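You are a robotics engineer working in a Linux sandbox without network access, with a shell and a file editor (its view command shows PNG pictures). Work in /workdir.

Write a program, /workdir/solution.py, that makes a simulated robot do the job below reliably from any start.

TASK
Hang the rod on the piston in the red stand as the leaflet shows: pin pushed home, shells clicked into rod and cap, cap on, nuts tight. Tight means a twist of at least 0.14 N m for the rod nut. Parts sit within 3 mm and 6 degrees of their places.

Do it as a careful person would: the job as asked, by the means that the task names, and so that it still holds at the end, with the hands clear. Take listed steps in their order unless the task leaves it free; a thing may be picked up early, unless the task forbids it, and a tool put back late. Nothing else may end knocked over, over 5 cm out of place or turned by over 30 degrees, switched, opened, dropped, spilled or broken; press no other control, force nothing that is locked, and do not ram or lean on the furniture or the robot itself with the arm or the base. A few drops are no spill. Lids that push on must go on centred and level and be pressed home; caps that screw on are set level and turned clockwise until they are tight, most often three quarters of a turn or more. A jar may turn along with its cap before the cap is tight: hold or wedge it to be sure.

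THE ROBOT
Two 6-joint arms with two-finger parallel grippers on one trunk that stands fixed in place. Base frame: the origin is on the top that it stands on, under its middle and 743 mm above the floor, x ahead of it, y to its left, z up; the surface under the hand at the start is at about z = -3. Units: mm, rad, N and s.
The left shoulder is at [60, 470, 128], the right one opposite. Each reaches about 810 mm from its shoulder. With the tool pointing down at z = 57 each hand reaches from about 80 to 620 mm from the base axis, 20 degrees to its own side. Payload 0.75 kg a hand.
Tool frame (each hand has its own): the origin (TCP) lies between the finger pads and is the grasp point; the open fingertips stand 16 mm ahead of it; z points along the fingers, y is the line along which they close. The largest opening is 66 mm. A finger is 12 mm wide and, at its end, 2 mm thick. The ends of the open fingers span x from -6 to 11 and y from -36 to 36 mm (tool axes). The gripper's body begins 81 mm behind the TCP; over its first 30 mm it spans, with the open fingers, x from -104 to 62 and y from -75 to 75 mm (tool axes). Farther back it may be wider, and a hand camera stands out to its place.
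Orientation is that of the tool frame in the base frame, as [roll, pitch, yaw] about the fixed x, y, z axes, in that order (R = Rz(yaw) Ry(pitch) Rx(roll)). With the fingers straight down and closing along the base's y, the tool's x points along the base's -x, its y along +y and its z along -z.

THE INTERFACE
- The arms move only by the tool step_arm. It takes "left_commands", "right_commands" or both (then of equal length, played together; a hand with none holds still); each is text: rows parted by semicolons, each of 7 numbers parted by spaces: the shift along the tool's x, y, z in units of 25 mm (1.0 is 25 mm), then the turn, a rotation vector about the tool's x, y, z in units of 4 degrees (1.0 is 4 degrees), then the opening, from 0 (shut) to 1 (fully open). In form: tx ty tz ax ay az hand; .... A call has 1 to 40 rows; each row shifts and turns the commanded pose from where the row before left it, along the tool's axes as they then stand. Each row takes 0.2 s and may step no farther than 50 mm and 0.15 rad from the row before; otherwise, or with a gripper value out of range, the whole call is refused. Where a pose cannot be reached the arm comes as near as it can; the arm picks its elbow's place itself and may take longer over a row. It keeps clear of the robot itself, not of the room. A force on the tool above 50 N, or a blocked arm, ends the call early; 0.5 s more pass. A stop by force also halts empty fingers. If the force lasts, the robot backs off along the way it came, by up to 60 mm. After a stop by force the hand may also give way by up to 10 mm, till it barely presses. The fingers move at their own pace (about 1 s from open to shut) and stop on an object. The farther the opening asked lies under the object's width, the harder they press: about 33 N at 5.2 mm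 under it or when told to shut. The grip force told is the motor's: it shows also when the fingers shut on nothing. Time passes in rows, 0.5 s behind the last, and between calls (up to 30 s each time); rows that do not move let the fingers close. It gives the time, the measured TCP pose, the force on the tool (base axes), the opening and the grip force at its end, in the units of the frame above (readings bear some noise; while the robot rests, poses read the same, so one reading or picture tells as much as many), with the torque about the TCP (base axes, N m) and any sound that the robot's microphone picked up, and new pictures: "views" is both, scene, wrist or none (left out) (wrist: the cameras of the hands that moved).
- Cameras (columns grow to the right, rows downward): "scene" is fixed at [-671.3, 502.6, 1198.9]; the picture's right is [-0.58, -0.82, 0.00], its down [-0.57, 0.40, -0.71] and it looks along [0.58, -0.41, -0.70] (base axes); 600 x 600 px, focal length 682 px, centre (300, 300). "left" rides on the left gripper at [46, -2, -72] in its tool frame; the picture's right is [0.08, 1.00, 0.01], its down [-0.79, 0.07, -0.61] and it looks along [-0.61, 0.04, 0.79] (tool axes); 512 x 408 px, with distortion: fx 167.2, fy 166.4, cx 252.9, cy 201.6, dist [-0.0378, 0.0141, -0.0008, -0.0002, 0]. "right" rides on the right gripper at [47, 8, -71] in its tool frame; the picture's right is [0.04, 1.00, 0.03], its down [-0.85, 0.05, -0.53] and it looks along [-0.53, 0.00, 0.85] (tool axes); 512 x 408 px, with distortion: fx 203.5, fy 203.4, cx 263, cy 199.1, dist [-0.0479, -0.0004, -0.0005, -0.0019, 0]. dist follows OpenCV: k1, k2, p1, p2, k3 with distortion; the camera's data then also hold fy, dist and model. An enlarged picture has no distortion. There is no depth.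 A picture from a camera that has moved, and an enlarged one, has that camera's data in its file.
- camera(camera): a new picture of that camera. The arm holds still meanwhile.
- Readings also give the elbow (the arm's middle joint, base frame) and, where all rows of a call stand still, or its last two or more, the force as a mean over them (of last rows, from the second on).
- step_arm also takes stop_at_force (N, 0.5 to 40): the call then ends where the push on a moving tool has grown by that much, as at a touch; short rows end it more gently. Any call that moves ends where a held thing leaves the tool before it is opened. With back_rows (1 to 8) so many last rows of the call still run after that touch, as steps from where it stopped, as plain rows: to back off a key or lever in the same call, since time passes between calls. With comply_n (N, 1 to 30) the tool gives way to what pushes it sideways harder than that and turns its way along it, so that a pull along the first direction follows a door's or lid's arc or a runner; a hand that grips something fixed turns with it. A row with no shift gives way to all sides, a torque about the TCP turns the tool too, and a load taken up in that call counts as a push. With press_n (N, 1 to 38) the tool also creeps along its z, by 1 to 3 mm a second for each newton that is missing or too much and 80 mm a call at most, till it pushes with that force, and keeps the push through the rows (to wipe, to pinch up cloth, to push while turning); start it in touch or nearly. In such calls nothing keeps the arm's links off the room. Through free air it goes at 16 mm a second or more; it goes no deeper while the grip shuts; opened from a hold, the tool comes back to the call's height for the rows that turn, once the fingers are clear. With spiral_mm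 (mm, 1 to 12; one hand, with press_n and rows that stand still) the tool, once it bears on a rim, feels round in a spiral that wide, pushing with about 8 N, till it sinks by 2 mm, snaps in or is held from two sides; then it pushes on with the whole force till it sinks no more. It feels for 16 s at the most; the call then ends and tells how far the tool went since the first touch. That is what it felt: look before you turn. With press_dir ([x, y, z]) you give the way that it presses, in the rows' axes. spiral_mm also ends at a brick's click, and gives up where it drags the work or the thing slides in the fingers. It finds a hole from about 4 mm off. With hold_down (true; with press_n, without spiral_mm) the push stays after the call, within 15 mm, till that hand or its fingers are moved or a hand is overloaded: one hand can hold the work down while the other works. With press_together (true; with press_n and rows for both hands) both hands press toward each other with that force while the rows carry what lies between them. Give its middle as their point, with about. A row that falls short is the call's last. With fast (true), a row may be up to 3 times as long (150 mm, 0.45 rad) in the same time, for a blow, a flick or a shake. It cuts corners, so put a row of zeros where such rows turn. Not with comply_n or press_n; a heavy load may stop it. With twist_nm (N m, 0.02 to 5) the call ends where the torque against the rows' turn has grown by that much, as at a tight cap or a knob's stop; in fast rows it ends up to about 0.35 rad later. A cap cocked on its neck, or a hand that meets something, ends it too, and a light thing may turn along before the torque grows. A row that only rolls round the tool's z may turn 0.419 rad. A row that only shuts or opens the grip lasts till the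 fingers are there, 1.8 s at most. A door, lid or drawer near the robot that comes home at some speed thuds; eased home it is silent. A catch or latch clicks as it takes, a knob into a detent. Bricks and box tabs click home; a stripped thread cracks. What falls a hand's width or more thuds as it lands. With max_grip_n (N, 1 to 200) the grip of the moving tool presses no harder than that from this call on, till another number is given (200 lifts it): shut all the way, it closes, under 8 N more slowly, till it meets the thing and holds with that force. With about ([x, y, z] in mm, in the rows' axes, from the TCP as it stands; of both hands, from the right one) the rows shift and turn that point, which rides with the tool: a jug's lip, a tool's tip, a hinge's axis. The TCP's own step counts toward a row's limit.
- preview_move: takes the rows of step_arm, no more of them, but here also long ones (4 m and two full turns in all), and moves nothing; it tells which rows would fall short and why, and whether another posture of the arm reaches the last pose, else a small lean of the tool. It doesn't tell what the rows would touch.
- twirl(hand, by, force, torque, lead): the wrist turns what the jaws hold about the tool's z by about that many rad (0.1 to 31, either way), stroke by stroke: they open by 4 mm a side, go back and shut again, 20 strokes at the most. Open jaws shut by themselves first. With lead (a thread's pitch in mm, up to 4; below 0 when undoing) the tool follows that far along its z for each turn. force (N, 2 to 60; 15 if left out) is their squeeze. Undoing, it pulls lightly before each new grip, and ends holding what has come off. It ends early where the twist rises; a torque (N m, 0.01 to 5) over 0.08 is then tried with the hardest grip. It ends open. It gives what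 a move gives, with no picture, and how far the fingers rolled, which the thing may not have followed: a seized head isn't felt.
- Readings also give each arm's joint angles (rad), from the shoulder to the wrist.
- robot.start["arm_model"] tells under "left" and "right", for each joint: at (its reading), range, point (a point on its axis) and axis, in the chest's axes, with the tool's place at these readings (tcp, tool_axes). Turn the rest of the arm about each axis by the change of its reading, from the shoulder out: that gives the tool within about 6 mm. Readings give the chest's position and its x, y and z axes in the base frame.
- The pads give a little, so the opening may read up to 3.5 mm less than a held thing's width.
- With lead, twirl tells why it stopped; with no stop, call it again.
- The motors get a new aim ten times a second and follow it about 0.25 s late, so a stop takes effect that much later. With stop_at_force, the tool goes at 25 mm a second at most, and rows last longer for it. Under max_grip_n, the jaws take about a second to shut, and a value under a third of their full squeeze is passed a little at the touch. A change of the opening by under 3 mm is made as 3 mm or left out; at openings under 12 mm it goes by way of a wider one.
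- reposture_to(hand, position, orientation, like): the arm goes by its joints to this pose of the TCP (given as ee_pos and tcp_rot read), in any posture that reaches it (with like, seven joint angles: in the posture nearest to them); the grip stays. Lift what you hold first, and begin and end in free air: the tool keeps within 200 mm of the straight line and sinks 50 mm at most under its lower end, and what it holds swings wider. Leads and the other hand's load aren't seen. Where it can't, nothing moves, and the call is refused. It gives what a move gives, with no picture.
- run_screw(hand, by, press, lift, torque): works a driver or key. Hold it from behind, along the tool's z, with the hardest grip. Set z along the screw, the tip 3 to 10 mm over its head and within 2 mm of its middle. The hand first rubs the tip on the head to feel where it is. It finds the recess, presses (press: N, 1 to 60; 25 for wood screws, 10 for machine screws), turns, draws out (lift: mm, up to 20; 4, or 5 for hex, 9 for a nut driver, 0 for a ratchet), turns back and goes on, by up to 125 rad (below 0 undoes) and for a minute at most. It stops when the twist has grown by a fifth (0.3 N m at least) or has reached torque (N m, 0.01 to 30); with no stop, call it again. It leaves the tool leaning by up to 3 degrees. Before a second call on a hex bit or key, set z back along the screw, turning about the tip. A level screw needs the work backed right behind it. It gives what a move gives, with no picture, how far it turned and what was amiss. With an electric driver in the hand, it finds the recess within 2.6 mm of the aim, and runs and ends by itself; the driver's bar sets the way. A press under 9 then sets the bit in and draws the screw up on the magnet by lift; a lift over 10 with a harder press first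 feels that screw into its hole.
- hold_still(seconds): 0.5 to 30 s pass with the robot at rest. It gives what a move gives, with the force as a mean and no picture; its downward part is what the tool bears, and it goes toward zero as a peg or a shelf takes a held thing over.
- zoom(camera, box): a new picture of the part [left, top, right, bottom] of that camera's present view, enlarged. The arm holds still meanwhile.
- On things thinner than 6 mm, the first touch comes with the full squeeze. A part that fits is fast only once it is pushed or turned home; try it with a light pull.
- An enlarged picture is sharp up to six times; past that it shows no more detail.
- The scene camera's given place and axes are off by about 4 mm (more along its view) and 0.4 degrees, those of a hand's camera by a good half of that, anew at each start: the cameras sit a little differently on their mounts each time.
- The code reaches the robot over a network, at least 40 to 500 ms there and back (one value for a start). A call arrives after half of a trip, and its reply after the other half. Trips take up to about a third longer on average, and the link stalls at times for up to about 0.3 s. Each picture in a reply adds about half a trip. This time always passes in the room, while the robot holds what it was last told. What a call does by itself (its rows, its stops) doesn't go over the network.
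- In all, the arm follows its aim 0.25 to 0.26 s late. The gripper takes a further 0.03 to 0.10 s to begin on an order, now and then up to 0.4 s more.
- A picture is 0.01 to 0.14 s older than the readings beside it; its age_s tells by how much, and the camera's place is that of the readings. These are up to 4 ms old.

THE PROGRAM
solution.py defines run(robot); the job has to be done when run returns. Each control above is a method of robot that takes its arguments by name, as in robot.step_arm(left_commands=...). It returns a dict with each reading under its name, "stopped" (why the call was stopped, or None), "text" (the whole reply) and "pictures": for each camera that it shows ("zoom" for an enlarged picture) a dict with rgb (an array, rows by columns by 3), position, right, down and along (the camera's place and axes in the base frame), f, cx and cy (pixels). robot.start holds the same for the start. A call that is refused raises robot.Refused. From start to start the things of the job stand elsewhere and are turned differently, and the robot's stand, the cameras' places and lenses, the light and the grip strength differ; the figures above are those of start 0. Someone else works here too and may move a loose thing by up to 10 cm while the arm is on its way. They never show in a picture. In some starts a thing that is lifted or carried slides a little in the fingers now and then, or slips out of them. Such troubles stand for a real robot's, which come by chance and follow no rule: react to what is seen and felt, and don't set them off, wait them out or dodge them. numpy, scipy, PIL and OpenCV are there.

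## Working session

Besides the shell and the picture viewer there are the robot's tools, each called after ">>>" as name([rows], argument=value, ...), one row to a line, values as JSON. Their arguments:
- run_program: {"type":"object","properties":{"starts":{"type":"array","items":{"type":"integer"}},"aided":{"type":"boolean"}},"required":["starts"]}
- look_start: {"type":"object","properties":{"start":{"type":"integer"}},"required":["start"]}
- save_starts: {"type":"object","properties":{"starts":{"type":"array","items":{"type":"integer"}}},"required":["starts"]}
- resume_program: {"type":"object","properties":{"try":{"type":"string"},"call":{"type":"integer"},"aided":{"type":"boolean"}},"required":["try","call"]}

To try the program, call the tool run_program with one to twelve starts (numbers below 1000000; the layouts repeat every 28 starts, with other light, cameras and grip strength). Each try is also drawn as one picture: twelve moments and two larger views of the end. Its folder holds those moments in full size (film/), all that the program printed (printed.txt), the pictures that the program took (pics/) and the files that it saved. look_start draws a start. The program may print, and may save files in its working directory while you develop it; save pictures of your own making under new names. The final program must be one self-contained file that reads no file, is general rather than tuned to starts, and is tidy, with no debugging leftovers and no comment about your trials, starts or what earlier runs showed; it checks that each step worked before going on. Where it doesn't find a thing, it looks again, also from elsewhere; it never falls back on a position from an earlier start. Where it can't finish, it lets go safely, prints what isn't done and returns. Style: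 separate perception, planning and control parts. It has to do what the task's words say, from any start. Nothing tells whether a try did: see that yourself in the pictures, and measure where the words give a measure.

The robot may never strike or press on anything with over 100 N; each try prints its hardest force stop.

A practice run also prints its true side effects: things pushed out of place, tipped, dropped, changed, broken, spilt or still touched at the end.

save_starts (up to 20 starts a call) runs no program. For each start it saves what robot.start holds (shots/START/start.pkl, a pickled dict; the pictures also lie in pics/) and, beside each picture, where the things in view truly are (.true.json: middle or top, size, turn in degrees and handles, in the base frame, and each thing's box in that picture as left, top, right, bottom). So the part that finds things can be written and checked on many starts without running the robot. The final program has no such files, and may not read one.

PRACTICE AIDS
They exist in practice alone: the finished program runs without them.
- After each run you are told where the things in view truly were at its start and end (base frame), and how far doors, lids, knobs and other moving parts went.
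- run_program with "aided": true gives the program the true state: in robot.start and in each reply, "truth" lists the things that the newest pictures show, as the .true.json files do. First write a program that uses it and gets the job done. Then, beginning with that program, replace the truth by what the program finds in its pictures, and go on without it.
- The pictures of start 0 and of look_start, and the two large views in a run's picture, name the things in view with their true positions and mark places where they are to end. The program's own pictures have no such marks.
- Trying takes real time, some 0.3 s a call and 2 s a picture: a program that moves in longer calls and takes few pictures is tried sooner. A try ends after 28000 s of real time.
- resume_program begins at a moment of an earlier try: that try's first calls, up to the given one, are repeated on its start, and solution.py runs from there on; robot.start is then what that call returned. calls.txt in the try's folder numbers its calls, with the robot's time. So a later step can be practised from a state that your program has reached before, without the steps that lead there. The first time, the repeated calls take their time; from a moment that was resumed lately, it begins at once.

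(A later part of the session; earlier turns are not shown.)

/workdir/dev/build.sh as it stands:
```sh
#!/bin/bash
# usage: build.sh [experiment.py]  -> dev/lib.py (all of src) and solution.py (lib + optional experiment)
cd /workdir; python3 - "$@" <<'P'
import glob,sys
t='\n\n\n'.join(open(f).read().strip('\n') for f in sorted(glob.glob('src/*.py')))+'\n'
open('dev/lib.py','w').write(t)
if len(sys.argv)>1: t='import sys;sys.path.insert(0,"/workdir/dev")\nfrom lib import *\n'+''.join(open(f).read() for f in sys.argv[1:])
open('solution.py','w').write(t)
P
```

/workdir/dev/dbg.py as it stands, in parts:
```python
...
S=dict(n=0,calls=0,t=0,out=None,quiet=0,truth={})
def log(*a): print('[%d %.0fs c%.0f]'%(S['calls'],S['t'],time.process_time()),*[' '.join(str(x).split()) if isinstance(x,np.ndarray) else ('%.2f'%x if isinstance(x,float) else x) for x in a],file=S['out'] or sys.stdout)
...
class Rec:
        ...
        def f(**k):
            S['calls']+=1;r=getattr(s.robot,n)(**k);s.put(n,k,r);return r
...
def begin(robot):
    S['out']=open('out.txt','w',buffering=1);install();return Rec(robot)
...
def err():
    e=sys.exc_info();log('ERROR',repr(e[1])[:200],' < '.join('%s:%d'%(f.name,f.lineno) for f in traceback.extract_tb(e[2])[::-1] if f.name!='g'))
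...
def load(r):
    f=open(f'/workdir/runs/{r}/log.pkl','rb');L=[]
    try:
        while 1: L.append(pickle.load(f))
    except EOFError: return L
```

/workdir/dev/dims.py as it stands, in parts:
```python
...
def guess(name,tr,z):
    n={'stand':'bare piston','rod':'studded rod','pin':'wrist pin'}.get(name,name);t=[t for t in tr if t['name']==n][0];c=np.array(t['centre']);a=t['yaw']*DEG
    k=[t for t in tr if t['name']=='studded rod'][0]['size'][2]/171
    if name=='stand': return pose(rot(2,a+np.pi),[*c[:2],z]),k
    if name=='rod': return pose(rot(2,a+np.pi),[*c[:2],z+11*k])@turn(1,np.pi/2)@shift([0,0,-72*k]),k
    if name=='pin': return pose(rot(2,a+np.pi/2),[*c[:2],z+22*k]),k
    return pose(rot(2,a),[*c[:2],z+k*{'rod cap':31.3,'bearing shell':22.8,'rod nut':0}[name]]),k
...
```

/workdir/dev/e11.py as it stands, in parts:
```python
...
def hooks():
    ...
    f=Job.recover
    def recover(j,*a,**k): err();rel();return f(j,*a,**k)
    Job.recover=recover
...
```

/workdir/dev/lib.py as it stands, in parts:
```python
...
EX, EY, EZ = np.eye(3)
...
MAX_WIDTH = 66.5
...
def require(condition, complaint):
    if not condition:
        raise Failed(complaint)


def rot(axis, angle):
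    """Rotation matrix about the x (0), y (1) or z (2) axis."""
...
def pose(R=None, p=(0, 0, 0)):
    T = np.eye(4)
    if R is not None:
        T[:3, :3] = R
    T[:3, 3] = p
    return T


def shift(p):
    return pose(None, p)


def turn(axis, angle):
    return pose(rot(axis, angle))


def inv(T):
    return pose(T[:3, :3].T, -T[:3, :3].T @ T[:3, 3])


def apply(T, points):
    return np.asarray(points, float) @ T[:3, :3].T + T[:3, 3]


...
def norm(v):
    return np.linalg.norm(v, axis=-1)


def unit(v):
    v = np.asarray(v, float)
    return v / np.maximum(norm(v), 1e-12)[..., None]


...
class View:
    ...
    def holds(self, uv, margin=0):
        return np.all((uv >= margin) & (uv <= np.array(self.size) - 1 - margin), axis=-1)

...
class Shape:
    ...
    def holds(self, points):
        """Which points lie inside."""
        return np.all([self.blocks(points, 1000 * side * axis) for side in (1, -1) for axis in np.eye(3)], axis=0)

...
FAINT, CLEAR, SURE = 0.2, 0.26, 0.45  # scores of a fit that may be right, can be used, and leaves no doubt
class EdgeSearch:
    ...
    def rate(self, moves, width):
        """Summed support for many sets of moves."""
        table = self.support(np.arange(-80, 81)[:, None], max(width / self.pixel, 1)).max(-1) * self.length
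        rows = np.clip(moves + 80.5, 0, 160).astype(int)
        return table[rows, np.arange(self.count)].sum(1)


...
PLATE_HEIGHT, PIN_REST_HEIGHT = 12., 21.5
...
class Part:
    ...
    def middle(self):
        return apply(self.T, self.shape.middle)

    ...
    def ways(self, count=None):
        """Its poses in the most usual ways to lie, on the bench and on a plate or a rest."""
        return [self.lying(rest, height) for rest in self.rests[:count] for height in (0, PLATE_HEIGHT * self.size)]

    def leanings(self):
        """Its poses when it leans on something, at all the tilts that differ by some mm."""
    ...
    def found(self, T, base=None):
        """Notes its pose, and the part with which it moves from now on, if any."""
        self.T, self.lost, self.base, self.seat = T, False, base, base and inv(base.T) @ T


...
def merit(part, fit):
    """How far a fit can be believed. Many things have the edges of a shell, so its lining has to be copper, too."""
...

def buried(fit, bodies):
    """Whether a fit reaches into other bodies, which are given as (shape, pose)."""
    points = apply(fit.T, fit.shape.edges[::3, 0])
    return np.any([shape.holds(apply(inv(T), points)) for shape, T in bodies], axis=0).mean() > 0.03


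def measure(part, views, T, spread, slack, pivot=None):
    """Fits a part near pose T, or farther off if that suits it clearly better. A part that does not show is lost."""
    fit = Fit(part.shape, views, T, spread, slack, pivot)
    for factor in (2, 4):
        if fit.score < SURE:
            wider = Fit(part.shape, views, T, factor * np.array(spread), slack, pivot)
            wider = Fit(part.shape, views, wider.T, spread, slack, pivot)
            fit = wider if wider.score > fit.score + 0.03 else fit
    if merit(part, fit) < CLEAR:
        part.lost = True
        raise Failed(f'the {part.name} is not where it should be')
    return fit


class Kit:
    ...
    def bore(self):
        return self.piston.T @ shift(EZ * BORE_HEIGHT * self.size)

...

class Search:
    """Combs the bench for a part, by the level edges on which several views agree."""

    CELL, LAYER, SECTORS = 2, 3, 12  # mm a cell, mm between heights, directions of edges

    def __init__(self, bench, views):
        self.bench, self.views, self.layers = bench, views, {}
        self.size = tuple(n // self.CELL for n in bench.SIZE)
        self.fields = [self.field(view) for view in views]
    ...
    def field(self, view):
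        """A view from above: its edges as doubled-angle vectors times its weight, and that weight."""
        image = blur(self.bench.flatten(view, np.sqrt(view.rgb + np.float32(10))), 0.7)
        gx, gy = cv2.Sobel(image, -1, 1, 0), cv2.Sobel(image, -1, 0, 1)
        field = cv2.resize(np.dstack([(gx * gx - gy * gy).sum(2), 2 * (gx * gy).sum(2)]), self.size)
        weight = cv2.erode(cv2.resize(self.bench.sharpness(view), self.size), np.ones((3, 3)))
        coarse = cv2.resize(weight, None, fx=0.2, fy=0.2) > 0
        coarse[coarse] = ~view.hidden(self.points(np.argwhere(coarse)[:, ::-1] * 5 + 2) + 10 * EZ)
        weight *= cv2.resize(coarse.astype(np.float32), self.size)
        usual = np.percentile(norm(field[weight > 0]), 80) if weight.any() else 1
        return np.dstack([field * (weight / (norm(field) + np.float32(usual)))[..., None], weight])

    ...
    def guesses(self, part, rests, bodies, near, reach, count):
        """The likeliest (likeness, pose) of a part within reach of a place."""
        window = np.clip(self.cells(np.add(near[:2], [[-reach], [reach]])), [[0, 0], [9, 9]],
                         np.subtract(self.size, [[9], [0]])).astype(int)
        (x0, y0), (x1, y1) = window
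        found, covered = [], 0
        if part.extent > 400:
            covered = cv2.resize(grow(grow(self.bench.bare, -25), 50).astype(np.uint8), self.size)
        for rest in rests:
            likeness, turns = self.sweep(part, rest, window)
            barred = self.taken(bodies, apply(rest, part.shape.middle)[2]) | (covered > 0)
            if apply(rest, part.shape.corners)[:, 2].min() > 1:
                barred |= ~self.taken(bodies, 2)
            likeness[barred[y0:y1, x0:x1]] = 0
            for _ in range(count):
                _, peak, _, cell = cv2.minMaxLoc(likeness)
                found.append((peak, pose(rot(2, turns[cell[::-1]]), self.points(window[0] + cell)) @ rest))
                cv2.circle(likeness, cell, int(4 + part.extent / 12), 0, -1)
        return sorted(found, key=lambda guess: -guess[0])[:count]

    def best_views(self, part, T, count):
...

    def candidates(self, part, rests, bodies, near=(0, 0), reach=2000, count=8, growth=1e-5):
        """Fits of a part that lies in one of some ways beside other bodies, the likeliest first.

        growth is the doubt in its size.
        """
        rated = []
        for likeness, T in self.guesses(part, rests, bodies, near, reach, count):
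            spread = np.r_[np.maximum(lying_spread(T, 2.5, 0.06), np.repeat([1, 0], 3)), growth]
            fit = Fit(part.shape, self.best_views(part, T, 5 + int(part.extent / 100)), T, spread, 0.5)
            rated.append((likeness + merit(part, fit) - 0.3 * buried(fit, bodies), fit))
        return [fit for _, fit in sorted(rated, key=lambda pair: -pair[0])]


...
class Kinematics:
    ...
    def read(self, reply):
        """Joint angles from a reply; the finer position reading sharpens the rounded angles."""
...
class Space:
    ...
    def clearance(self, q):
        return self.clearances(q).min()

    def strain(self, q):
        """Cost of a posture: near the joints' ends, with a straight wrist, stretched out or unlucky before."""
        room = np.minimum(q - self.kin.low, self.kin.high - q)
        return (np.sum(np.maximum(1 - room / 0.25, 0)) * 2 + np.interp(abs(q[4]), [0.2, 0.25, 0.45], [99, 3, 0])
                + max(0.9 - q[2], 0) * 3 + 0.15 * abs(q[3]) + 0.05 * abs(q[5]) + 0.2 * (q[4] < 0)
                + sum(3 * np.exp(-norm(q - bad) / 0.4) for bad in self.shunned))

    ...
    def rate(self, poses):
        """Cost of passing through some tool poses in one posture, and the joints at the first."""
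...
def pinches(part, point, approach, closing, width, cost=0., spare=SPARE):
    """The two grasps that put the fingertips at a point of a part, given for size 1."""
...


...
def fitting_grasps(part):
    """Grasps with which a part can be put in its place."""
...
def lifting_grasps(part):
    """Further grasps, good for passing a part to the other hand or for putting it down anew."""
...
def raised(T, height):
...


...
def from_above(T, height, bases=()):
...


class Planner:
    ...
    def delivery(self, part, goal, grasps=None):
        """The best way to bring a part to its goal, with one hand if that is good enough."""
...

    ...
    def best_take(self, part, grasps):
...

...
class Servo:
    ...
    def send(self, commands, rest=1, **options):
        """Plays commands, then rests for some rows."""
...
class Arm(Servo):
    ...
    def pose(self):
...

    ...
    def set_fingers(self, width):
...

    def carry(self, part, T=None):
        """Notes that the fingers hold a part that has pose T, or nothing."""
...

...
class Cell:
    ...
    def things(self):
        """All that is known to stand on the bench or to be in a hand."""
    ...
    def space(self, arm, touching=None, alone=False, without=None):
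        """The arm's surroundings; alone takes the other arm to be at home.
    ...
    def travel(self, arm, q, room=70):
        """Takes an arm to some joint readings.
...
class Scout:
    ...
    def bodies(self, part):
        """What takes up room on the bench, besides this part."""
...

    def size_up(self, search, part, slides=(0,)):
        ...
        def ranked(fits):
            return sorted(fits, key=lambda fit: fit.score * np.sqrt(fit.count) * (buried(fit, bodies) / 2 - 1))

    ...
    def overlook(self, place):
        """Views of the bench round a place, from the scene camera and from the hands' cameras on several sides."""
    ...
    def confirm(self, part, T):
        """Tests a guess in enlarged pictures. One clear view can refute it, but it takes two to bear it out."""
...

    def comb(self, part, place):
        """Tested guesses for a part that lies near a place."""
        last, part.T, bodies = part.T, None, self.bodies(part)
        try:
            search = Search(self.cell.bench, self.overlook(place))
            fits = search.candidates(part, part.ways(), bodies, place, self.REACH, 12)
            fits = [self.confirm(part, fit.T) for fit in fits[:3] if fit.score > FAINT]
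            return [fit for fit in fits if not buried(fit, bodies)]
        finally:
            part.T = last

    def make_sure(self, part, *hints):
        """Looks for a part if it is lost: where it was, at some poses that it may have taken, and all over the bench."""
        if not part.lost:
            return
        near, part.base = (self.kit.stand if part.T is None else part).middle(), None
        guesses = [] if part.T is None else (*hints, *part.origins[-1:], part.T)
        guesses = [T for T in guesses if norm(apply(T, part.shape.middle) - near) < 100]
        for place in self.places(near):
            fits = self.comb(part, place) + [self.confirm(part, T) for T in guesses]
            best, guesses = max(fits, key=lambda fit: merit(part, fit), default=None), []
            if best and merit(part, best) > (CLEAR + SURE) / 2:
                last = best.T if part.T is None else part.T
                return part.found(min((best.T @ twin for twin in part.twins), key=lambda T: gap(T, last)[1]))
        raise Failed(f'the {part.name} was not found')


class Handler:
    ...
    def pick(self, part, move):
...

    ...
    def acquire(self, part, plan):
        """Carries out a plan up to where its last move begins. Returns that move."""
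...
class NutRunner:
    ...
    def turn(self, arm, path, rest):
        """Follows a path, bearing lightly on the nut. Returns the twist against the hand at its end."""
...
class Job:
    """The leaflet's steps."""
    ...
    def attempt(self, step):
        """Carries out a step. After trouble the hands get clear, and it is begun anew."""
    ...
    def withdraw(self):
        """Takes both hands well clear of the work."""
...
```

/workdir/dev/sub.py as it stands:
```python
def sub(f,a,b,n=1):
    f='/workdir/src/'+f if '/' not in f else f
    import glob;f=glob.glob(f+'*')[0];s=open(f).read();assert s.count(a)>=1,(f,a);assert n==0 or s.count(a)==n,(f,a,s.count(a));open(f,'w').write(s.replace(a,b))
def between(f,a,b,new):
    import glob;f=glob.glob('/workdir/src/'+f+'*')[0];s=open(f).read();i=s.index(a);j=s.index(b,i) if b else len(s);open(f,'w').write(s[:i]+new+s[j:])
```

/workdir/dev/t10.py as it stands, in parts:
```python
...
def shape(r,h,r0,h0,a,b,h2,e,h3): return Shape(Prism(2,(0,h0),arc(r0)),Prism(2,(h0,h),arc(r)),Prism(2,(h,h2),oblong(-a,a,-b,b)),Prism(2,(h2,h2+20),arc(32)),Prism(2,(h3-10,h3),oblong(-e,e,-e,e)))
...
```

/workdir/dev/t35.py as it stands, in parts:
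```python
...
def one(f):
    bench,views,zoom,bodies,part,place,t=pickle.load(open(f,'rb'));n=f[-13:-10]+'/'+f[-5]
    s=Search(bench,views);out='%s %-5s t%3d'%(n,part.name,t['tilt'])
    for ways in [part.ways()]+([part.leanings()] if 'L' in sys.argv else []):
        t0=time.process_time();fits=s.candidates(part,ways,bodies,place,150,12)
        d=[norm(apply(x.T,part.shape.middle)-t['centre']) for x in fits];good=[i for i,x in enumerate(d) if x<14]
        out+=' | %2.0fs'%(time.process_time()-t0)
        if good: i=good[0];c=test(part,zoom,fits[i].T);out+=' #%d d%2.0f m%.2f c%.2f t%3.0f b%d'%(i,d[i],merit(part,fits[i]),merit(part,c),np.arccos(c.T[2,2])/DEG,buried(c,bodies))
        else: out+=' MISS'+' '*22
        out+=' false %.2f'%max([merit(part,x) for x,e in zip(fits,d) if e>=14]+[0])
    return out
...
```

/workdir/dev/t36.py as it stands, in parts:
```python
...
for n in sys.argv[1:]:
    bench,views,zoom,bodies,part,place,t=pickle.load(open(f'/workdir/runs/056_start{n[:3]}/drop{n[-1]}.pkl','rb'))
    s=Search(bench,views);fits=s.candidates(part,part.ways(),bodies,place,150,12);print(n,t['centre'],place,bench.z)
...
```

View /workdir/view/m.png

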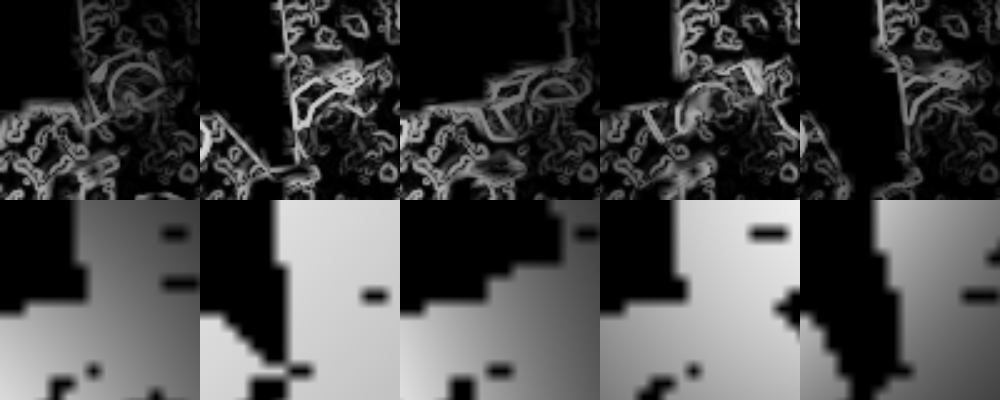

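```bash
cd /workdir/dev; cat > /tmp/p.py <<'P'
from sub import *
sub('14','* 5 + 2) + 10 * EZ)','* 5 + 2) + (PLATE_HEIGHT + 1) * EZ)')
sub('14','''            if apply(rest, part.shape.corners)[:, 2].min() > 1:''','''            if apply(rest, part.shape.edges[:, 0])[:, 2].min() > 1:''')
sub('14','''        return sorted(found, key=lambda guess: -guess[0])[:count]
''','''        found.sort(key=lambda guess: -guess[0])
        return list(itertools.islice(itertools.compress(found, uncrowded(part, [T for _, T in found], 3)), count))
''')
sub('14','''class Search:''','''def uncrowded(part, poses, most):
    """Tells for each of a part's poses whether it is one of the first so many at its spot."""
    middles = np.array([apply(T, part.shape.middle) for T in poses])
    return (np.sum(norm(middles[:i] - middle) < 4 + part.extent / 10) < most for i, middle in enumerate(middles))


class Search:''')
sub('14','''count=8, growth=1e-5):''','''count=8, tilt=0., growth=1e-5):''')
sub('14','''        growth is the doubt in its size.''','''        tilt and growth are the doubts in its way to lie and in its size.''')
sub('14','np.repeat([1, 0], 3)), growth]','np.repeat([1, tilt], 3)), growth]')
between('33','    def comb(self','    def make_sure','''    def comb(self, part, place):
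        """Tested guesses for a part that lies or leans near a place."""
        last, part.T, bodies, tested = part.T, None, self.bodies(part), []
        try:
            search = Search(self.cell.bench, self.overlook(place))
            fits = search.candidates(part, part.ways() + part.leanings(), bodies, place, self.REACH, 50, 0.08)
            poses = [fit.T for fit in fits if fit.score > FAINT]
            for T in list(itertools.compress(poses, uncrowded(part, poses, 1)))[:4]:
                if not any(merit(part, fit) > SURE for fit in tested):
                    fit = self.confirm(part, T)
                    tested += [] if buried(fit, bodies) else [fit]
            return tested
        finally:
            part.T = last

''')
P
PYTHONPATH=.:$PYTHONPATH python3 /tmp/p.py; cd ..; dev/build.sh dev/e11.py; cd dev; python3 - <<'P'
s=open('t35.py').read()
s=s.replace("for ways in [part.ways()]+([part.leanings()] if 'L' in sys.argv else []):","for ways in [part.ways()+part.leanings()]:")
s=s.replace("fits=s.candidates(part,ways,bodies,place,150,12)","fits=s.candidates(part,ways,bodies,place,150,50,0.08);fits=list(itertools.compress(fits,uncrowded(part,[x.T for x in fits],1)))")
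open('t35.py','w').write(s)
P
OMP_NUM_THREADS=1 OPENBLAS_NUM_THREADS=1 PYTHONPATH=.:$PYTHONPATH timeout 570 python3 t35.py
```

```text
224/0 shell t  0 | 12s #0 d 7 m0.46 c0.64 t  0 b0 false 0.22
224/1 pin   t 90 | 10s #0 d 2 m0.31 c0.59 t 80 b0 false 0.29
224/2 shell t 90 | 10s #0 d 7 m0.42 c0.53 t 90 b1 false 0.24
224/3 cap   t 90 | 20s #0 d 4 m0.44 c0.51 t 90 b0 false 0.20
224/4 rod   t 90 | 29s #0 d 5 m0.42 c0.51 t 90 b0 false 0.17
226/0 shell t 95 |  8s #0 d 3 m0.44 c0.58 t 95 b0 false 0.28
226/1 pin   t 90 | 11s #0 d 4 m0.37 c0.55 t 79 b1 false 0.35
226/2 shell t 90 | 10s #0 d 3 m0.52 c0.64 t 90 b0 false 0.34
226/3 cap   t 90 | 16s MISS                       false 0.41
226/4 rod   t 96 | 27s #0 d 3 m0.48 c0.54 t 96 b0 false 0.19
227/0 shell t  3 | 11s #0 d 4 m0.47 c0.63 t  3 b0 false 0.29
227/2 shell t121 | 10s #0 d 3 m0.32 c0.43 t112 b0 false 0.48
227/3 cap   t 94 | 18s MISS                       false 0.21
227/4 rod   t 90 | 30s #0 d 5 m0.50 c0.54 t 90 b0 false 0.17
228/0 shell t 90 | 11s #0 d12 m0.45 c0.60 t 90 b0 false 0.28
228/1 pin   t 86 | 10s #1 d11 m0.32 c0.60 t 14 b0 false 0.27
228/2 shell t 10 | 10s MISS                       false 0.36
228/3 cap   t 90 | 18s #0 d12 m0.43 c0.52 t 90 b0 false 0.23
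228/4 rod   t 88 | 27s #0 d12 m0.44 c0.57 t 88 b0 false 0.18
232/0 shell t 90 | 12s #0 d 1 m0.43 c0.53 t 90 b0 false 0.25
232/1 pin   t 85 | 10s #0 d 2 m0.40 c0.63 t 76 b0 false 0.29
232/2 shell t 90 | 10s #0 d 2 m0.46 c0.57 t 90 b0 false 0.21
232/3 cap   t180 | 15s #0 d 0 m0.51 c0.47 t180 b0 false 0.59
232/4 rod   t 90 | 26s #0 d 2 m0.51 c0.45 t 90 b0 false 0.17
236/0 shell t 96 | 12s #0 d 1 m0.50 c0.61 t 96 b0 false 0.33
236/1 pin   t 90 | 12s #0 d 2 m0.34 c0.52 t  1 b0 false 0.49
236/2 shell t  0 | 12s #0 d 2 m0.46 c0.60 t  1 b0 false 0.23
236/3 cap   t  7 | 22s #0 d 2 m0.54 c0.54 t  7 b0 false 0.23
236/4 rod   t 90 | 31s MISS                       false 0.16
241/1 pin   t 90 | 12s #0 d 2 m0.46 c0.57 t 78 b1 false 0.26
241/2 shell t  4 | 13s #0 d 4 m0.50 c0.64 t  4 b0 false 0.30
241/3 cap   t 90 | 18s #0 d 3 m0.45 c0.52 t 90 b0 false 0.21
241/4 rod   t 90 | 30s #0 d 2 m0.48 c0.56 t 90 b1 false 0.15
245/1 pin   t 90 | 11s #1 d 3 m0.33 c0.62 t 11 b0 false 0.30
245/2 shell t  0 |  8s #0 d 3 m0.41 c0.58 t  0 b0 false 0.31
245/3 cap   t 90 | 18s #0 d 3 m0.41 c0.52 t 90 b0 false 0.23
245/4 rod   t 64 | 30s #0 d 2 m0.39 c0.49 t 64 b0 false 0.14
```

```bash
cd /workdir/dev; cat > t37.py <<'P'
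from t35 import *
for n in sys.argv[1:]:
    bench,views,zoom,bodies,part,place,t=pickle.load(open(f'/workdir/runs/056_start{n[:3]}/drop{n[-1]}.pkl','rb'))
    s=Search(bench,views);print(n,t['centre'],[round(float(f[...,2].max()),2) for f in s.fields])
    G=s.guesses(part,part.ways()+part.leanings(),bodies,place,150,300)
    print(' rank',[(i,round(l,2)) for i,(l,T) in enumerate(G) if norm(apply(T,part.shape.middle)-t['centre'])<10],'top %.2f 50th %.2f'%(G[0][0],G[50][0]))
    F=s.candidates(part,part.ways()+part.leanings(),bodies,place,150,50,0.08)
    print(' buried',sum(buried(x,bodies) for x in F))
    for x in sorted(F,key=lambda x:-merit(part,x))[:5]: print('  ',F.index(x),apply(x.T,part.shape.middle).round(),'%.2f'%merit(part,x),round(x.count),buried(x,bodies))
P
PYTHONPATH=.:$PYTHONPATH python3 t37.py 227/3 232/3 227/2 236/1
```

```text
227/3 [262.0, 99.0, 10.0] [0.78, 0.68, 0.82, 0.69, 0.77]
 rank [(51, 0.31), (84, 0.29)] top 0.43 50th 0.31
 buried 40
   23 [169. 226.  13.] 0.21 855 True
   20 [159. 231.  24.] 0.20 948 True
   21 [202. 211.  23.] 0.20 973 True
   13 [201. 217.  32.] 0.20 872 True
   19 [174. 221.  30.] 0.19 910 True
232/3 [41.0, 78.0, 14.0] [0.7, 0.72, 0.85, 0.7, 0.84]
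 rank [(0, 0.48), (1, 0.47), (2, 0.35)] top 0.48 50th 0.26
 buried 16
   2 [257. 105.  35.] 0.59 158 False
   0 [41. 78. 14.] 0.51 1384 False
   1 [41. 78. 14.] 0.51 1385 False
   3 [256. 105.  36.] 0.45 31 False
   4 [ 225. -126.   48.] 0.35 168 False
227/2 [316.0, 70.0, 6.0] [0.8, 0.67, 0.6, 0.65, 0.91]
 rank [(5, 0.39)] top 0.42 50th 0.33
 buried 29
   3 [186.  44.  20.] 0.48 94 True
   10 [186.  44.  19.] 0.46 98 True
   9 [183.  27.  21.] 0.42 124 True
   25 [184.  31.  19.] 0.32 94 True
   0 [315.  73.   6.] 0.32 696 False
236/1 [177.0, 219.0, 6.0] [0.73, 0.61, 0.69, 0.82, 0.79]
 rank [(0, 0.4), (1, 0.36), (2, 0.35)] top 0.40 50th 0.26
 buried 16
   8 [ 34. 197.  40.] 0.49 47 True
   0 [176. 221.   5.] 0.34 718 False
   1 [176. 221.   5.] 0.34 718 False
   2 [175. 216.  10.] 0.27 671 False
   4 [ 35. 324.   5.] 0.24 244 False
```

```bash
cd /workdir/dev; cat > /tmp/p.py <<'P'
from sub import *
between('13','def buried(','def measure(','''def buried(shape, T, bodies, share=0.03):
    """Whether more than a share of a body at pose T reaches into other bodies, which are given as (shape, pose)."""
    points, inside = apply(T, shape.edges[::3, 0]), 0
    for other, place in bodies:
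        local = apply(inv(place), points)
        local = local[np.all((other.low < local) & (local < other.high), axis=1)]
        inside += len(local) and other.holds(local).sum()
    return inside > share * len(points)


''')
sub('14','''        return list(itertools.islice(itertools.compress(found, uncrowded(part, [T for _, T in found], 3)), count))
''','''        found = itertools.compress(found, uncrowded(part, [T for _, T in found], 3))
        return sorted(itertools.islice(found, 6 * count), key=lambda guess: buried(part.shape, guess[1], bodies, 0.12))[:count]
''')
sub('14','0.3 * buried(fit, bodies)','0.3 * buried(part.shape, fit.T, bodies)')
sub('33','(buried(fit, bodies) / 2 - 1)','(buried(fit.shape, fit.T, bodies) / 2 - 1)')
sub('33','[] if buried(fit, bodies) else','[] if buried(part.shape, fit.T, bodies) else')
sub('33','if fit.score > FAINT]','if fit.score > FAINT and fit.count > part.shape.crease.sum() / 2]')
P
PYTHONPATH=.:$PYTHONPATH python3 /tmp/p.py; grep -n "buried(" ../src/* | wc -l; cd ..; dev/build.sh dev/e11.py; cd dev; sed -i 's/buried(c,bodies)/buried(c.shape,c.T,bodies)/; s/50,0.08);fits=/50,0.08);fits=[x for x in fits if x.count>part.shape.crease.sum()\/2];fits=/' t35.py; OMP_NUM_THREADS=1 OPENBLAS_NUM_THREADS=1 PYTHONPATH=.:$PYTHONPATH timeout 570 python3 t35.py 227/3 232/3 227/2 236/1 228/1 245/1 245/4 226/0 236/0 228/2; cat t23.py; ls ../runs/*/ck_0.pkl | wc -l
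```

```text
5
226/0 shell t 95 |  8s #0 d 3 m0.44 c0.58 t 95 b0 false 0.23
227/2 shell t121 | 10s #0 d 8 m0.21 c0.44 t115 b0 false 0.22
227/3 cap   t 94 | 19s #0 d 7 m0.46 c0.47 t 94 b0 false 0.27
228/1 pin   t 86 |  9s #1 d11 m0.32 c0.60 t 14 b0 false 0.25
228/2 shell t 10 | 10s MISS                       false 0.22
232/3 cap   t180 | 15s #0 d 0 m0.51 c0.47 t180 b0 false 0.29
236/0 shell t 96 | 10s #0 d 1 m0.50 c0.61 t 96 b0 false 0.33
236/1 pin   t 90 | 10s #0 d 2 m0.34 c0.52 t  1 b0 false 0.24
245/1 pin   t 90 | 11s #1 d 3 m0.33 c0.62 t 11 b0 false 0.30
245/4 rod   t 64 | 29s #0 d 2 m0.39 c0.49 t 64 b0 false 0.14
"""take_stock offline from ck_0 of runs: t23.py 034_start68 ..."""
from dbg import *
import tr
np.set_printoptions(precision=0)
R=[]
wrap_(Search,'candidates',lambda s,r,n,p,*a,**k:R.append((p,r)))
for n in sys.argv[1:]:
    c=pickle.load(open(f'/workdir/runs/{n}/ck_0.pkl','rb'))[0].cell;c.bench.redraw();tr.set_truth(c,c.truth,c.foot[:3,3]);K=c.kit;kit=c.kit=Kit();t=time.time();R.clear();Scout(c).take_stock();out=[]
    out.append('leaf %d/%.2f st %d'%(gap(kit.leaflet.T,K.leaflet.T)[0],kit.leaflet.size-K.leaflet.size,gap(kit.stand.T,K.stand.T)[0]))
    for p,F in R[2:]:
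        tt=[q.middle() for q in K.loose+K.fixed+[K.leaflet] if q.name==p.name.replace('pin on its rest','pin') and q.T is not None];m=apply(F[0].T,p.shape.middle)
        d=min([norm((m-x)[:2]) for x in tt],default=0)
        out.append('%s%d'%(p.name[:2],F[0].score*100)+('(%dmm)'%d if d>6 else '')+('!' if p.T is None else ''))
    print(n[-3:],'%.0fs'%(time.time()-t),'k%+.3f'%(kit.size-K.size),*out,flush=True)
90
```

```bash
cd /workdir; cd dev; R=($(ls -d ../runs/04[4-8]*/ck_0.pkl | cut -d/ -f3)); export OMP_NUM_THREADS=1 OPENBLAS_NUM_THREADS=1 PYTHONPATH=.:$PYTHONPATH; (timeout 560 python3 t23.py ${R[@]:0:14} > /tmp/a.txt 2>&1 &); timeout 560 python3 t23.py ${R[@]:14:14} > /tmp/b.txt 2>&1; sleep 5; cat /tmp/a.txt /tmp/b.txt
```

```text
100 67s k-0.000 leaf 4/-0.01 st 0 ro33 cr47 tr43 pi38 ca47 sh48 sh48 nu35 nu36
101 66s k-0.000 leaf 6/-0.01 st 2 ro42 cr42 tr46 pi44 ca50 sh45 sh39 nu34 nu27
104 68s k+0.000 leaf 6/-0.01 st 1 ro37 cr47 tr45 pi47 ca55 sh55 sh41 nu47 nu44
t84 68s k+0.003 leaf 7/-0.01 st 1 ro30 cr50 tr40 pi47 ca42 sh46 sh44 nu46 nu34
t85 73s k-0.001 leaf 5/-0.01 st 1 ro41 cr39 tr41 pi37 ca33 sh40 sh37 nu37 nu31
t87 73s k+0.000 leaf 7/-0.00 st 2 ro36 cr48 tr45 pi36 ca41 sh58 sh47 nu45 nu41
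t93 65s k-0.002 leaf 4/-0.01 st 2 ro42 cr45 tr45 pi34 ca49 sh61 sh52(12mm) nu44 nu38
105 65s k-0.000 leaf 6/-0.00 st 1 ro36 cr26 tr34 pi37 ca43 sh41 sh42! nu33(7mm) nu31
106 68s k+0.001 leaf 8/-0.01 st 1 ro39 cr49 tr41 pi32 ca51 sh48 sh43 nu39 nu31
107 68s k+0.002 leaf 7/-0.02 st 1 ro39 cr54 tr46 pi41 ca50 sh51 sh47 nu50 nu29
108 74s k+0.001 leaf 6/-0.01 st 1 ro45 cr44 tr42 pi41 ca42 sh42 sh44 nu30 nu28
109 78s k-0.001 leaf 8/-0.02 st 1 ro32 cr43 tr45 pi38 ca45 sh50 sh44 nu35 nu35
110 74s k+0.004 leaf 6/-0.01 st 0 ro45 cr52 tr44 pi34 ca56 sh46 sh50 nu40 nu39
111 62s k+0.002 leaf 8/-0.03 st 1 ro28 cr50 tr41 pi29 ca47 sh49 sh44 nu39 nu31
```

```bash
cd /workdir; cat > dev/e17.py <<'P'
def run(robot):
    robot=begin(robot);hooks()
    j=Job(robot);c=S['cell']=j.cell;kit=j.kit;h=j.hands
    j.attempt(c.calibrate);j.attempt(j.take_stock);c.bench.views=[]
    rng=np.random.default_rng(int(abs(robot.start['left_ee_pos'][0])*10))
    def take(part):
        j.scout.make_sure(part);m=j.planner.best_take(part,lifting_grasps(part)+fitting_grasps(part));require(m,'no take');h.pick(part,m[0]);return m[0].arm
    def drop(part,on,r0,r1):
        a=take(part);s=c.space(a,alone=True)
        for i in range(900):
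            T=turn(2,rng.uniform(-3,3))@turn(0,rng.normal(0,.4))@turn(1,rng.normal(0,.4))@a.pose();d=rot(2,rng.uniform(0,7))[:,0];p=on.middle()+d*rng.uniform(r0,r1)
            T=shift(p-apply(T@a.hold,part.shape.middle))@T
            if abs((T@a.hold)[:3,2]@unit(d-0.5*EZ))<0.93: continue
            for z in range(0,60,5):
                q=s.rate([raised(T,z)])[1]
                if q is not None and s.clearance(q)>8 and s.strain(q)<5:
                    c.travel(a,q);c.things();a.carry(None);part.lost=True;a.set_fingers(MAX_WIDTH);a.send([],rest=5);log('LET FALL');return
    for part in (kit.shells[0],kit.cap,kit.nuts[0],kit.pin)[int(rng.integers(2))::2]:
        try: a=take(part);a.grasp=a.grasp._replace(width=a.grasp.width+10);log('FAKE',part.name)
        except Failed: err()
        j.recover(False);log('DOWN',part.name,[bool(a.held) for a in c.arms])
        try: j.scout.make_sure(part)
        except Failed: err()
    try:
        if rng.random()<0.35:
            g=[x._replace(cost=0) for x in pinches(kit.rod,(0,30.35,137),-EZ,EX,7.6)]
            m=h.acquire(kit.rod,j.planner.delivery(kit.rod,from_above(kit.bore(),95,[kit.piston,kit.stand]),g));a=m.arm;log('STUD',a.width)
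            a.grasp=a.grasp._replace(width=21);c.things();a.carry(kit.rod,raised(kit.rod.T,43))
        else: drop(kit.rod,kit.stand,80,105)
    except Exception: err()
    j.recover(False)
    try: j.attempt(j.hang_rod);log('DONE rod')
    except Failed: j.recover(True);log('GAVE UP')
    j.withdraw();log('END')
P
sed -i 's/def recover(j,\*a,\*\*k): err();rel()/def recover(j,*a,**k): sys.exc_info()[0] and err();rel()/' dev/e11.py; dev/build.sh dev/e11.py dev/e17.py; cat dev/s.sh dev/q.sh
```

```text
#!/bin/bash
# s.sh RUN : one line per start + troubles
for d in /workdir/runs/$1*; do echo "== $(basename $d) $(grep DONE $d/out.txt | tail -1) $(tail -1 $d/out.txt | cut -c1-40)"; grep -E "ERROR|RELOC|REFOUND" $d/out.txt | sed -E "s/ERROR Failed\(//; s/ < attempt.*//; s/require:[0-9]+ < //; s/ c[0-9]+\]/]/; s/:[0-9]+//g" | cut -c1-${3:-150} | head -${2:-5}; done
#!/bin/bash
# q.sh RUN_startN include-regex from to [width]
grep -E "$2" /workdir/runs/$1/out.txt | awk -F'[][ ]' "\$2>=${3:-0} && \$2<=${4:-99999}" | sed -E 's/ [0-9]+s c[0-9]+//; s/ sl \[.*//; s/:[0-9]+//g; s/ \(the readings are.*measured one//; s/ERROR Failed//; s/fit[0-9]+ //; s/\[[0-9, ]+\] \[/[/' | cut -c1-${5:-120}
```

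>>> run_program(starts=[232,236,245,226,224,227,228,241,242,243], aided=true)

```text
start 232: the program ran to its end; ended at 634 s after 355 calls; force stops 0; side effects: none; picture: runs/057_start232/film.png
truly, at the start (base frame, mm): studded rod middle [190.0, 206.0, 9.0], turned -158.0 degrees; wrist pin middle [183.0, 337.0, 20.0], turned -93.0 degrees; rod cap middle [381.0, -97.0, 14.0], turned 54.0 degrees; bearing shell middle [293.0, -30.0, 9.0], turned 142.0 degrees; bearing shell middle [325.0, -209.0, 9.0], turned -150.0 degrees; rod nut middle [278.0, 62.0, 4.0], turned 160.0 degrees; rod nut middle [350.0, -361.0, 4.0], turned 126.0 degrees; bare piston middle [176.0, 16.0, 37.0], turned 177.0 degrees; leaflet middle [513.0, 197.0, 133.0], turned -85.0 degrees
truly, at the end (base frame, mm): studded rod middle [176.0, 15.0, 111.0], turned -3.0 degrees; wrist pin middle [183.0, 337.0, 20.0], turned -93.0 degrees; rod cap middle [381.0, -97.0, 14.0], turned 54.0 degrees; bearing shell middle [293.0, -30.0, 9.0], turned 142.0 degrees; bearing shell middle [468.0, -152.0, 9.0], turned -150.0 degrees; rod nut middle [350.0, -361.0, 4.0], turned 126.0 degrees; leaflet middle [513.0, 197.0, 133.0], turned -85.0 degrees

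start 236: the program ran to its end; ended at 792 s after 424 calls; force stops 0; side effects: none; picture: runs/057_start236/film.png
truly, at the start (base frame, mm): studded rod middle [108.0, 177.0, 7.0], turned 161.0 degrees; wrist pin middle [179.0, 332.0, 19.0], turned -92.0 degrees; rod cap middle [336.0, -87.0, 12.0], turned 36.0 degrees; bearing shell middle [188.0, -305.0, 8.0], turned -2.0 degrees; bearing shell middle [202.0, -424.0, 8.0], turned -110.0 degrees; rod nut middle [47.0, -100.0, 2.0], turned -5.0 degrees; rod nut middle [77.0, -7.0, 2.0], turned -94.0 degrees; leaflet middle [377.0, 218.0, 121.0], turned -81.0 degrees; bare piston middle [176.0, 11.0, 37.0], turned 178.0 degrees
truly, at the end (base frame, mm): studded rod middle [177.0, 11.0, 115.0], turned -2.0 degrees; wrist pin middle [103.0, 270.0, 6.0], turned -93.0 degrees; rod cap middle [309.0, -307.0, 12.0], turned 37.0 degrees; bearing shell middle [202.0, -424.0, 8.0], turned -110.0 degrees; rod nut middle [47.0, -100.0, 2.0], turned -5.0 degrees; rod nut middle [77.0, -7.0, 2.0], turned -94.0 degrees; leaflet middle [377.0, 218.0, 121.0], turned -81.0 degrees

start 245: the program ran to its end; ended at 735 s after 414 calls; force stops 0; side effects: none; picture: runs/057_start245/film.png
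truly, at the start (base frame, mm): studded rod middle [29.0, 153.0, 2.0], turned -160.0 degrees; wrist pin middle [97.0, 254.0, 13.0], turned -85.0 degrees; rod cap middle [234.0, -127.0, 7.0], turned -156.0 degrees; bearing shell middle [92.0, -162.0, 1.0], turned -69.0 degrees; bearing shell middle [190.0, -329.0, 3.0], turned 158.0 degrees; rod nut middle [203.0, -443.0, -2.0], turned -146.0 degrees; rod nut middle [405.0, -236.0, -2.0], turned 54.0 degrees; leaflet middle [423.0, 158.0, 120.0], turned -79.0 degrees; bare piston middle [133.0, -64.0, 29.0], turned -175.0 degrees; lead chart middle [708.0, 285.0, 120.0], turned 95.0 degrees
truly, at the end (base frame, mm): studded rod middle [133.0, -63.0, 99.0], turned 5.0 degrees; wrist pin middle [222.0, 124.0, 1.0], turned -85.0 degrees; rod cap middle [461.0, -341.0, 7.0], turned -156.0 degrees; bearing shell middle [92.0, -162.0, 1.0], turned -69.0 degrees; bearing shell middle [190.0, -329.0, 3.0], turned 158.0 degrees; rod nut middle [203.0, -443.0, -2.0], turned -146.0 degrees; rod nut middle [405.0, -236.0, -2.0], turned 54.0 degrees; leaflet middle [423.0, 158.0, 120.0], turned -79.0 degrees

start 226: the program ran to its end; ended at 789 s after 393 calls; force stops 0; side effects: none; picture: runs/057_start226/film.png
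truly, at the start (base frame, mm): studded rod middle [232.0, 227.0, 9.0], turned 171.0 degrees; wrist pin middle [160.0, 341.0, 20.0], turned -89.0 degrees; rod cap middle [13.0, -347.0, 14.0], turned -55.0 degrees; bearing shell middle [341.0, -205.0, 10.0], turned -123.0 degrees; bearing shell middle [275.0, -347.0, 10.0], turned -71.0 degrees; rod nut middle [284.0, -129.0, 5.0], turned -60.0 degrees; rod nut middle [183.0, -190.0, 5.0], turned -60.0 degrees; leaflet middle [460.0, 301.0, 124.0], turned -81.0 degrees
truly, at the end (base frame, mm): studded rod middle [176.0, 21.0, 105.0], turned -178.0 degrees; wrist pin middle [160.0, 341.0, 20.0], turned -89.0 degrees; rod cap middle [13.0, -347.0, 14.0], turned -55.0 degrees; bearing shell middle [341.0, -205.0, 10.0], turned -123.0 degrees; bearing shell middle [329.0, -33.0, 10.0], turned -70.0 degrees; rod nut middle [423.0, -374.0, 5.0], turned -57.0 degrees; rod nut middle [183.0, -190.0, 5.0], turned -60.0 degrees; leaflet middle [460.0, 301.0, 124.0], turned -81.0 degrees

start 224: the program ran to its end; ended at 848 s after 433 calls; force stops 0; side effects: none; picture: runs/057_start224/film.png
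truly, at the start (base frame, mm): studded rod middle [190.0, 132.0, 7.0], turned 131.0 degrees; wrist pin middle [155.0, 298.0, 18.0], turned -90.0 degrees; rod cap middle [-4.0, -275.0, 12.0], turned -58.0 degrees; bearing shell middle [296.0, -198.0, 8.0], turned -27.0 degrees; bearing shell middle [288.0, -338.0, 8.0], turned 75.0 degrees; rod nut middle [154.0, -131.0, 3.0], turned 136.0 degrees; rod nut middle [46.0, -130.0, 3.0], turned 110.0 degrees; leaflet middle [465.0, 301.0, 127.0], turned -75.0 degrees; bare piston middle [162.0, -22.0, 35.0], turned 180.0 degrees; lead chart middle [766.0, 273.0, 126.0], turned 90.0 degrees
truly, at the end (base frame, mm): studded rod middle [162.0, -22.0, 107.0], turned 180.0 degrees; wrist pin middle [309.0, -4.0, 6.0], turned -89.0 degrees; rod cap middle [417.0, -310.0, 12.0], turned -58.0 degrees; bearing shell middle [296.0, -198.0, 8.0], turned -27.0 degrees; bearing shell middle [288.0, -338.0, 8.0], turned 75.0 degrees; rod nut middle [154.0, -131.0, 3.0], turned 136.0 degrees; rod nut middle [46.0, -130.0, 3.0], turned 110.0 degrees; leaflet middle [465.0, 301.0, 127.0], turned -75.0 degrees

start 227: the program ran to its end; ended at 1190 s after 452 calls; force stops 0; side effects: none; picture: runs/057_start227/film.png
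truly, at the start (base frame, mm): studded rod middle [194.0, 216.0, 3.0], turned 156.0 degrees; wrist pin middle [200.0, 351.0, 14.0], turned -96.0 degrees; rod cap middle [306.0, 60.0, 8.0], turned -49.0 degrees; bearing shell middle [130.0, -106.0, 3.0], turned -64.0 degrees; bearing shell middle [64.0, -335.0, 3.0], turned -61.0 degrees; rod nut middle [249.0, -233.0, -2.0], turned 5.0 degrees; rod nut middle [199.0, -255.0, -2.0], turned -21.0 degrees; bare piston middle [178.0, 32.0, 31.0], turned 174.0 degrees; leaflet middle [513.0, 347.0, 117.0], turned -90.0 degrees
truly, at the end (base frame, mm): studded rod middle [82.0, 36.0, 8.0], turned -3.0 degrees; wrist pin middle [200.0, 351.0, 14.0], turned -96.0 degrees; rod cap middle [306.0, 60.0, 8.0], turned -49.0 degrees; bearing shell middle [130.0, -106.0, 3.0], turned -64.0 degrees; bearing shell middle [417.0, -258.0, 3.0], turned -63.0 degrees; rod nut middle [459.0, -92.0, -2.0], turned 6.0 degrees; rod nut middle [199.0, -255.0, -2.0], turned -21.0 degrees; leaflet middle [513.0, 347.0, 117.0], turned -90.0 degrees

start 228: the program ran to its end; ended at 845 s after 436 calls; force stops 0; side effects: none; picture: runs/057_start228/film.png
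truly, at the start (base frame, mm): studded rod middle [174.0, 174.0, 10.0], turned 167.0 degrees; wrist pin middle [183.0, 308.0, 21.0], turned -92.0 degrees; rod cap middle [302.0, 42.0, 15.0], turned -147.0 degrees; bearing shell middle [179.0, -243.0, 11.0], turned 28.0 degrees; bearing shell middle [172.0, -330.0, 11.0], turned -123.0 degrees; rod nut middle [346.0, -216.0, 5.0], turned 68.0 degrees; rod nut middle [244.0, -318.0, 5.0], turned 40.0 degrees; bare piston middle [181.0, -12.0, 38.0], turned 178.0 degrees; leaflet middle [495.0, 219.0, 133.0], turned -91.0 degrees
truly, at the end (base frame, mm): studded rod middle [180.0, -12.0, 112.0], turned 178.0 degrees; wrist pin middle [183.0, 308.0, 21.0], turned -92.0 degrees; rod cap middle [302.0, 42.0, 15.0], turned -147.0 degrees; bearing shell middle [456.0, -157.0, 11.0], turned 30.0 degrees; bearing shell middle [172.0, -330.0, 11.0], turned -123.0 degrees; rod nut middle [346.0, -216.0, 5.0], turned 68.0 degrees; rod nut middle [374.0, -85.0, 5.0], turned 40.0 degrees; leaflet middle [495.0, 219.0, 133.0], turned -91.0 degrees

start 241: the program ran to its end; ended at 964 s after 504 calls; force stops 0; side effects: none; picture: runs/057_start241/film.png
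truly, at the start (base frame, mm): studded rod middle [223.0, 173.0, 6.0], turned -143.0 degrees; wrist pin middle [127.0, 301.0, 17.0], turned -86.0 degrees; rod cap middle [49.0, -142.0, 11.0], turned -39.0 degrees; bearing shell middle [244.0, -94.0, 7.0], turned -10.0 degrees; bearing shell middle [311.0, -39.0, 7.0], turned 29.0 degrees; rod nut middle [304.0, -100.0, 1.0], turned 80.0 degrees; rod nut middle [334.0, -123.0, 1.0], turned -29.0 degrees; leaflet middle [433.0, 293.0, 128.0], turned -89.0 degrees; bare piston middle [157.0, -18.0, 33.0], turned -176.0 degrees
truly, at the end (base frame, mm): studded rod middle [156.0, -18.0, 106.0], turned 4.0 degrees; wrist pin middle [127.0, 301.0, 17.0], turned -86.0 degrees; rod cap middle [49.0, -142.0, 11.0], turned -39.0 degrees; bearing shell middle [474.0, -99.0, 7.0], turned -13.0 degrees; bearing shell middle [311.0, -39.0, 7.0], turned 29.0 degrees; rod nut middle [327.0, -380.0, 1.0], turned 79.0 degrees; rod nut middle [334.0, -123.0, 1.0], turned -29.0 degrees; leaflet middle [433.0, 293.0, 128.0], turned -89.0 degrees

start 242: the program ran to its end; ended at 785 s after 408 calls; force stops 0; side effects: none; picture: runs/057_start242/film.png
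truly, at the start (base frame, mm): studded rod middle [87.0, 186.0, 7.0], turned -169.0 degrees; wrist pin middle [147.0, 339.0, 18.0], turned -87.0 degrees; rod cap middle [20.0, -214.0, 12.0], turned 168.0 degrees; bearing shell middle [323.0, -331.0, 7.0], turned -156.0 degrees; rod nut middle [94.0, 30.0, 2.0], turned -72.0 degrees; rod nut middle [267.0, 3.0, 2.0], turned -137.0 degrees; bare piston middle [172.0, 19.0, 34.0], turned -177.0 degrees; leaflet middle [450.0, 310.0, 132.0], turned -75.0 degrees
truly, at the end (base frame, mm): studded rod middle [172.0, 19.0, 107.0], turned 2.0 degrees; wrist pin middle [244.0, 230.0, 5.0], turned -87.0 degrees; rod cap middle [474.0, -374.0, 12.0], turned 168.0 degrees; bearing shell middle [323.0, -331.0, 7.0], turned -156.0 degrees; rod nut middle [94.0, 30.0, 2.0], turned -72.0 degrees; rod nut middle [267.0, 3.0, 2.0], turned -137.0 degrees; leaflet middle [450.0, 310.0, 132.0], turned -75.0 degrees

start 243: the program ran to its end; ended at 1173 s after 650 calls; force stops 2, the hardest at 50 N; side effects: none; picture: runs/057_start243/film.png
truly, at the start (base frame, mm): studded rod middle [166.0, 225.0, 2.0], turned 177.0 degrees; wrist pin middle [120.0, 292.0, 13.0], turned -86.0 degrees; rod cap middle [25.0, -118.0, 7.0], turned -85.0 degrees; bearing shell middle [300.0, -291.0, 3.0], turned -3.0 degrees; bearing shell middle [77.0, -298.0, 3.0], turned 46.0 degrees; rod nut middle [249.0, -304.0, -2.0], turned -106.0 degrees; rod nut middle [195.0, -390.0, -2.0], turned 144.0 degrees; leaflet middle [442.0, 297.0, 119.0], turned -75.0 degrees; lead chart middle [731.0, 316.0, 135.0], turned 94.0 degrees; bare piston middle [153.0, -26.0, 30.0], turned -176.0 degrees
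truly, at the end (base frame, mm): studded rod middle [362.0, -100.0, 2.0], turned -12.0 degrees; wrist pin middle [309.0, 28.0, 1.0], turned -86.0 degrees; rod cap middle [455.0, -284.0, 7.0], turned -85.0 degrees; bearing shell middle [300.0, -291.0, 3.0], turned -3.0 degrees; bearing shell middle [77.0, -298.0, 3.0], turned 46.0 degrees; rod nut middle [249.0, -304.0, -2.0], turned -106.0 degrees; rod nut middle [195.0, -390.0, -2.0], turned 144.0 degrees; leaflet middle [442.0, 297.0, 119.0], turned -75.0 degrees
```

```bash
cd /workdir; for d in runs/057_start*; do echo "== ${d: -3} $(grep -E 'STUD|LET FALL|ERROR|REFOUND rod|RELOC|DONE|GAVE' $d/out.txt | sed -E "s/ERROR Failed\(//; s/'\).*//; s/ [0-9]+s c[0-9]+\]/]/" | cut -c1-75 | tr '\n' ';' | cut -c1-900)"; done
```

```text
== 224 [276] STUD 7.00;[325] REFOUND rod [ 431.64 -125.35 25.76] [ 0. -0.98 0.22];[428] DONE rod;
== 226 [248] LET FALL;[271] REFOUND rod [249.86 102.03 10.05] [-1. -0. -0.];[390] DONE rod;
== 227 [244] LET FALL;[267] REFOUND rod [87.83 34.86 9.07] [-0.98 0.18 0.04];[267] 'no hand can bring the rod to its place;[287] REFOUND rod [87.66 34.77 9.35] [-0.98 0.18 0.04];[287] 'no hand can bring the rod to its place;[309] REFOUND rod [87.91 34.66 9.32] [-0.98 0.18 0.04];[309] 'no hand can bring the rod to its place;[330] REFOUND rod [87.57 34.77 9.3 ] [-0.98 0.18 0.04];[330] 'no hand can bring the rod to its place;[352] REFOUND rod [87.84 35. 8.9 ] [-0.98 0.18 0.03];[352] 'no hand can bring the rod to its place;[376] REFOUND rod [87.89 35.2 9.72] [-0.98 0.18 0.03];[376] 'no hand can bring the rod to its place;[405] REFOUND rod [87.81 34.87 9.48] [-0.98 0.17 0.04];[405] 'no hand can bring the rod to its place;[428] REFOUND rod [87.91 34.6 9.2 ] [-0.98 0.18 0.04];[428] 'no hand can bring the rod to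 its place;[447] REFOUND rod [87.64 34.52 9.16] [-0.98 0.18 0.04];[447] 'no hand can bring t
== 228 [275] STUD 7.00;[334] REFOUND rod [ 441.24 -295.31 30.61] [ 0. -0.98 0.22];[432] DONE rod;
== 232 [228] ERROR IndexError('list index out of range;[350] DONE rod;
== 236 [278] LET FALL;[300] REFOUND rod [95.07 94.1 7.8 ] [-1. -0. -0.];[420] DONE rod;
== 241 [264] STUD 7.30;[397] REFOUND rod [ 443.59 -371.65 24.45] [ 0. -0.98 0.22];[501] DONE rod;
== 242 [273] LET FALL;[297] REFOUND rod [275.22 -84.31 9.23] [-1. -0.07 0.01];[404] DONE rod;
== 243 [290] STUD 7.10;[335] REFOUND rod [501.76 -75.33 2.95] [-1. 0. -0.01];[378] 'the left arm cannot move straight there;[390] 'the left arm cannot move straight there;[402] 'the left arm cannot move straight there;[439] RELOCATED rod [429.07 -63.34 3.41];[472] 'the left arm stopped: stopped in row 5 (left hand): the force on the;[475] 'the left arm stopped: stopped in row 6 (left hand): the arm was bloc;[478] 'the left arm stopped: stopped in row 6 (left hand): the arm was bloc;[490] 'the rod is not where it should be;[500] 'the rod is not where it should be;[554] RELOCATED rod [346.9 -88.4 4.21];[598] 'the left arm cannot move straight there;[645] RELOCATED rod [362.11 -93.77 3.09];[645] 'a step keeps failing;[647] GAVE UP;
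== 245 [262] LET FALL;[285] REFOUND rod [230.77 -55.58 7.93] [-0.99 0. -0.11];[410] DONE rod;
```

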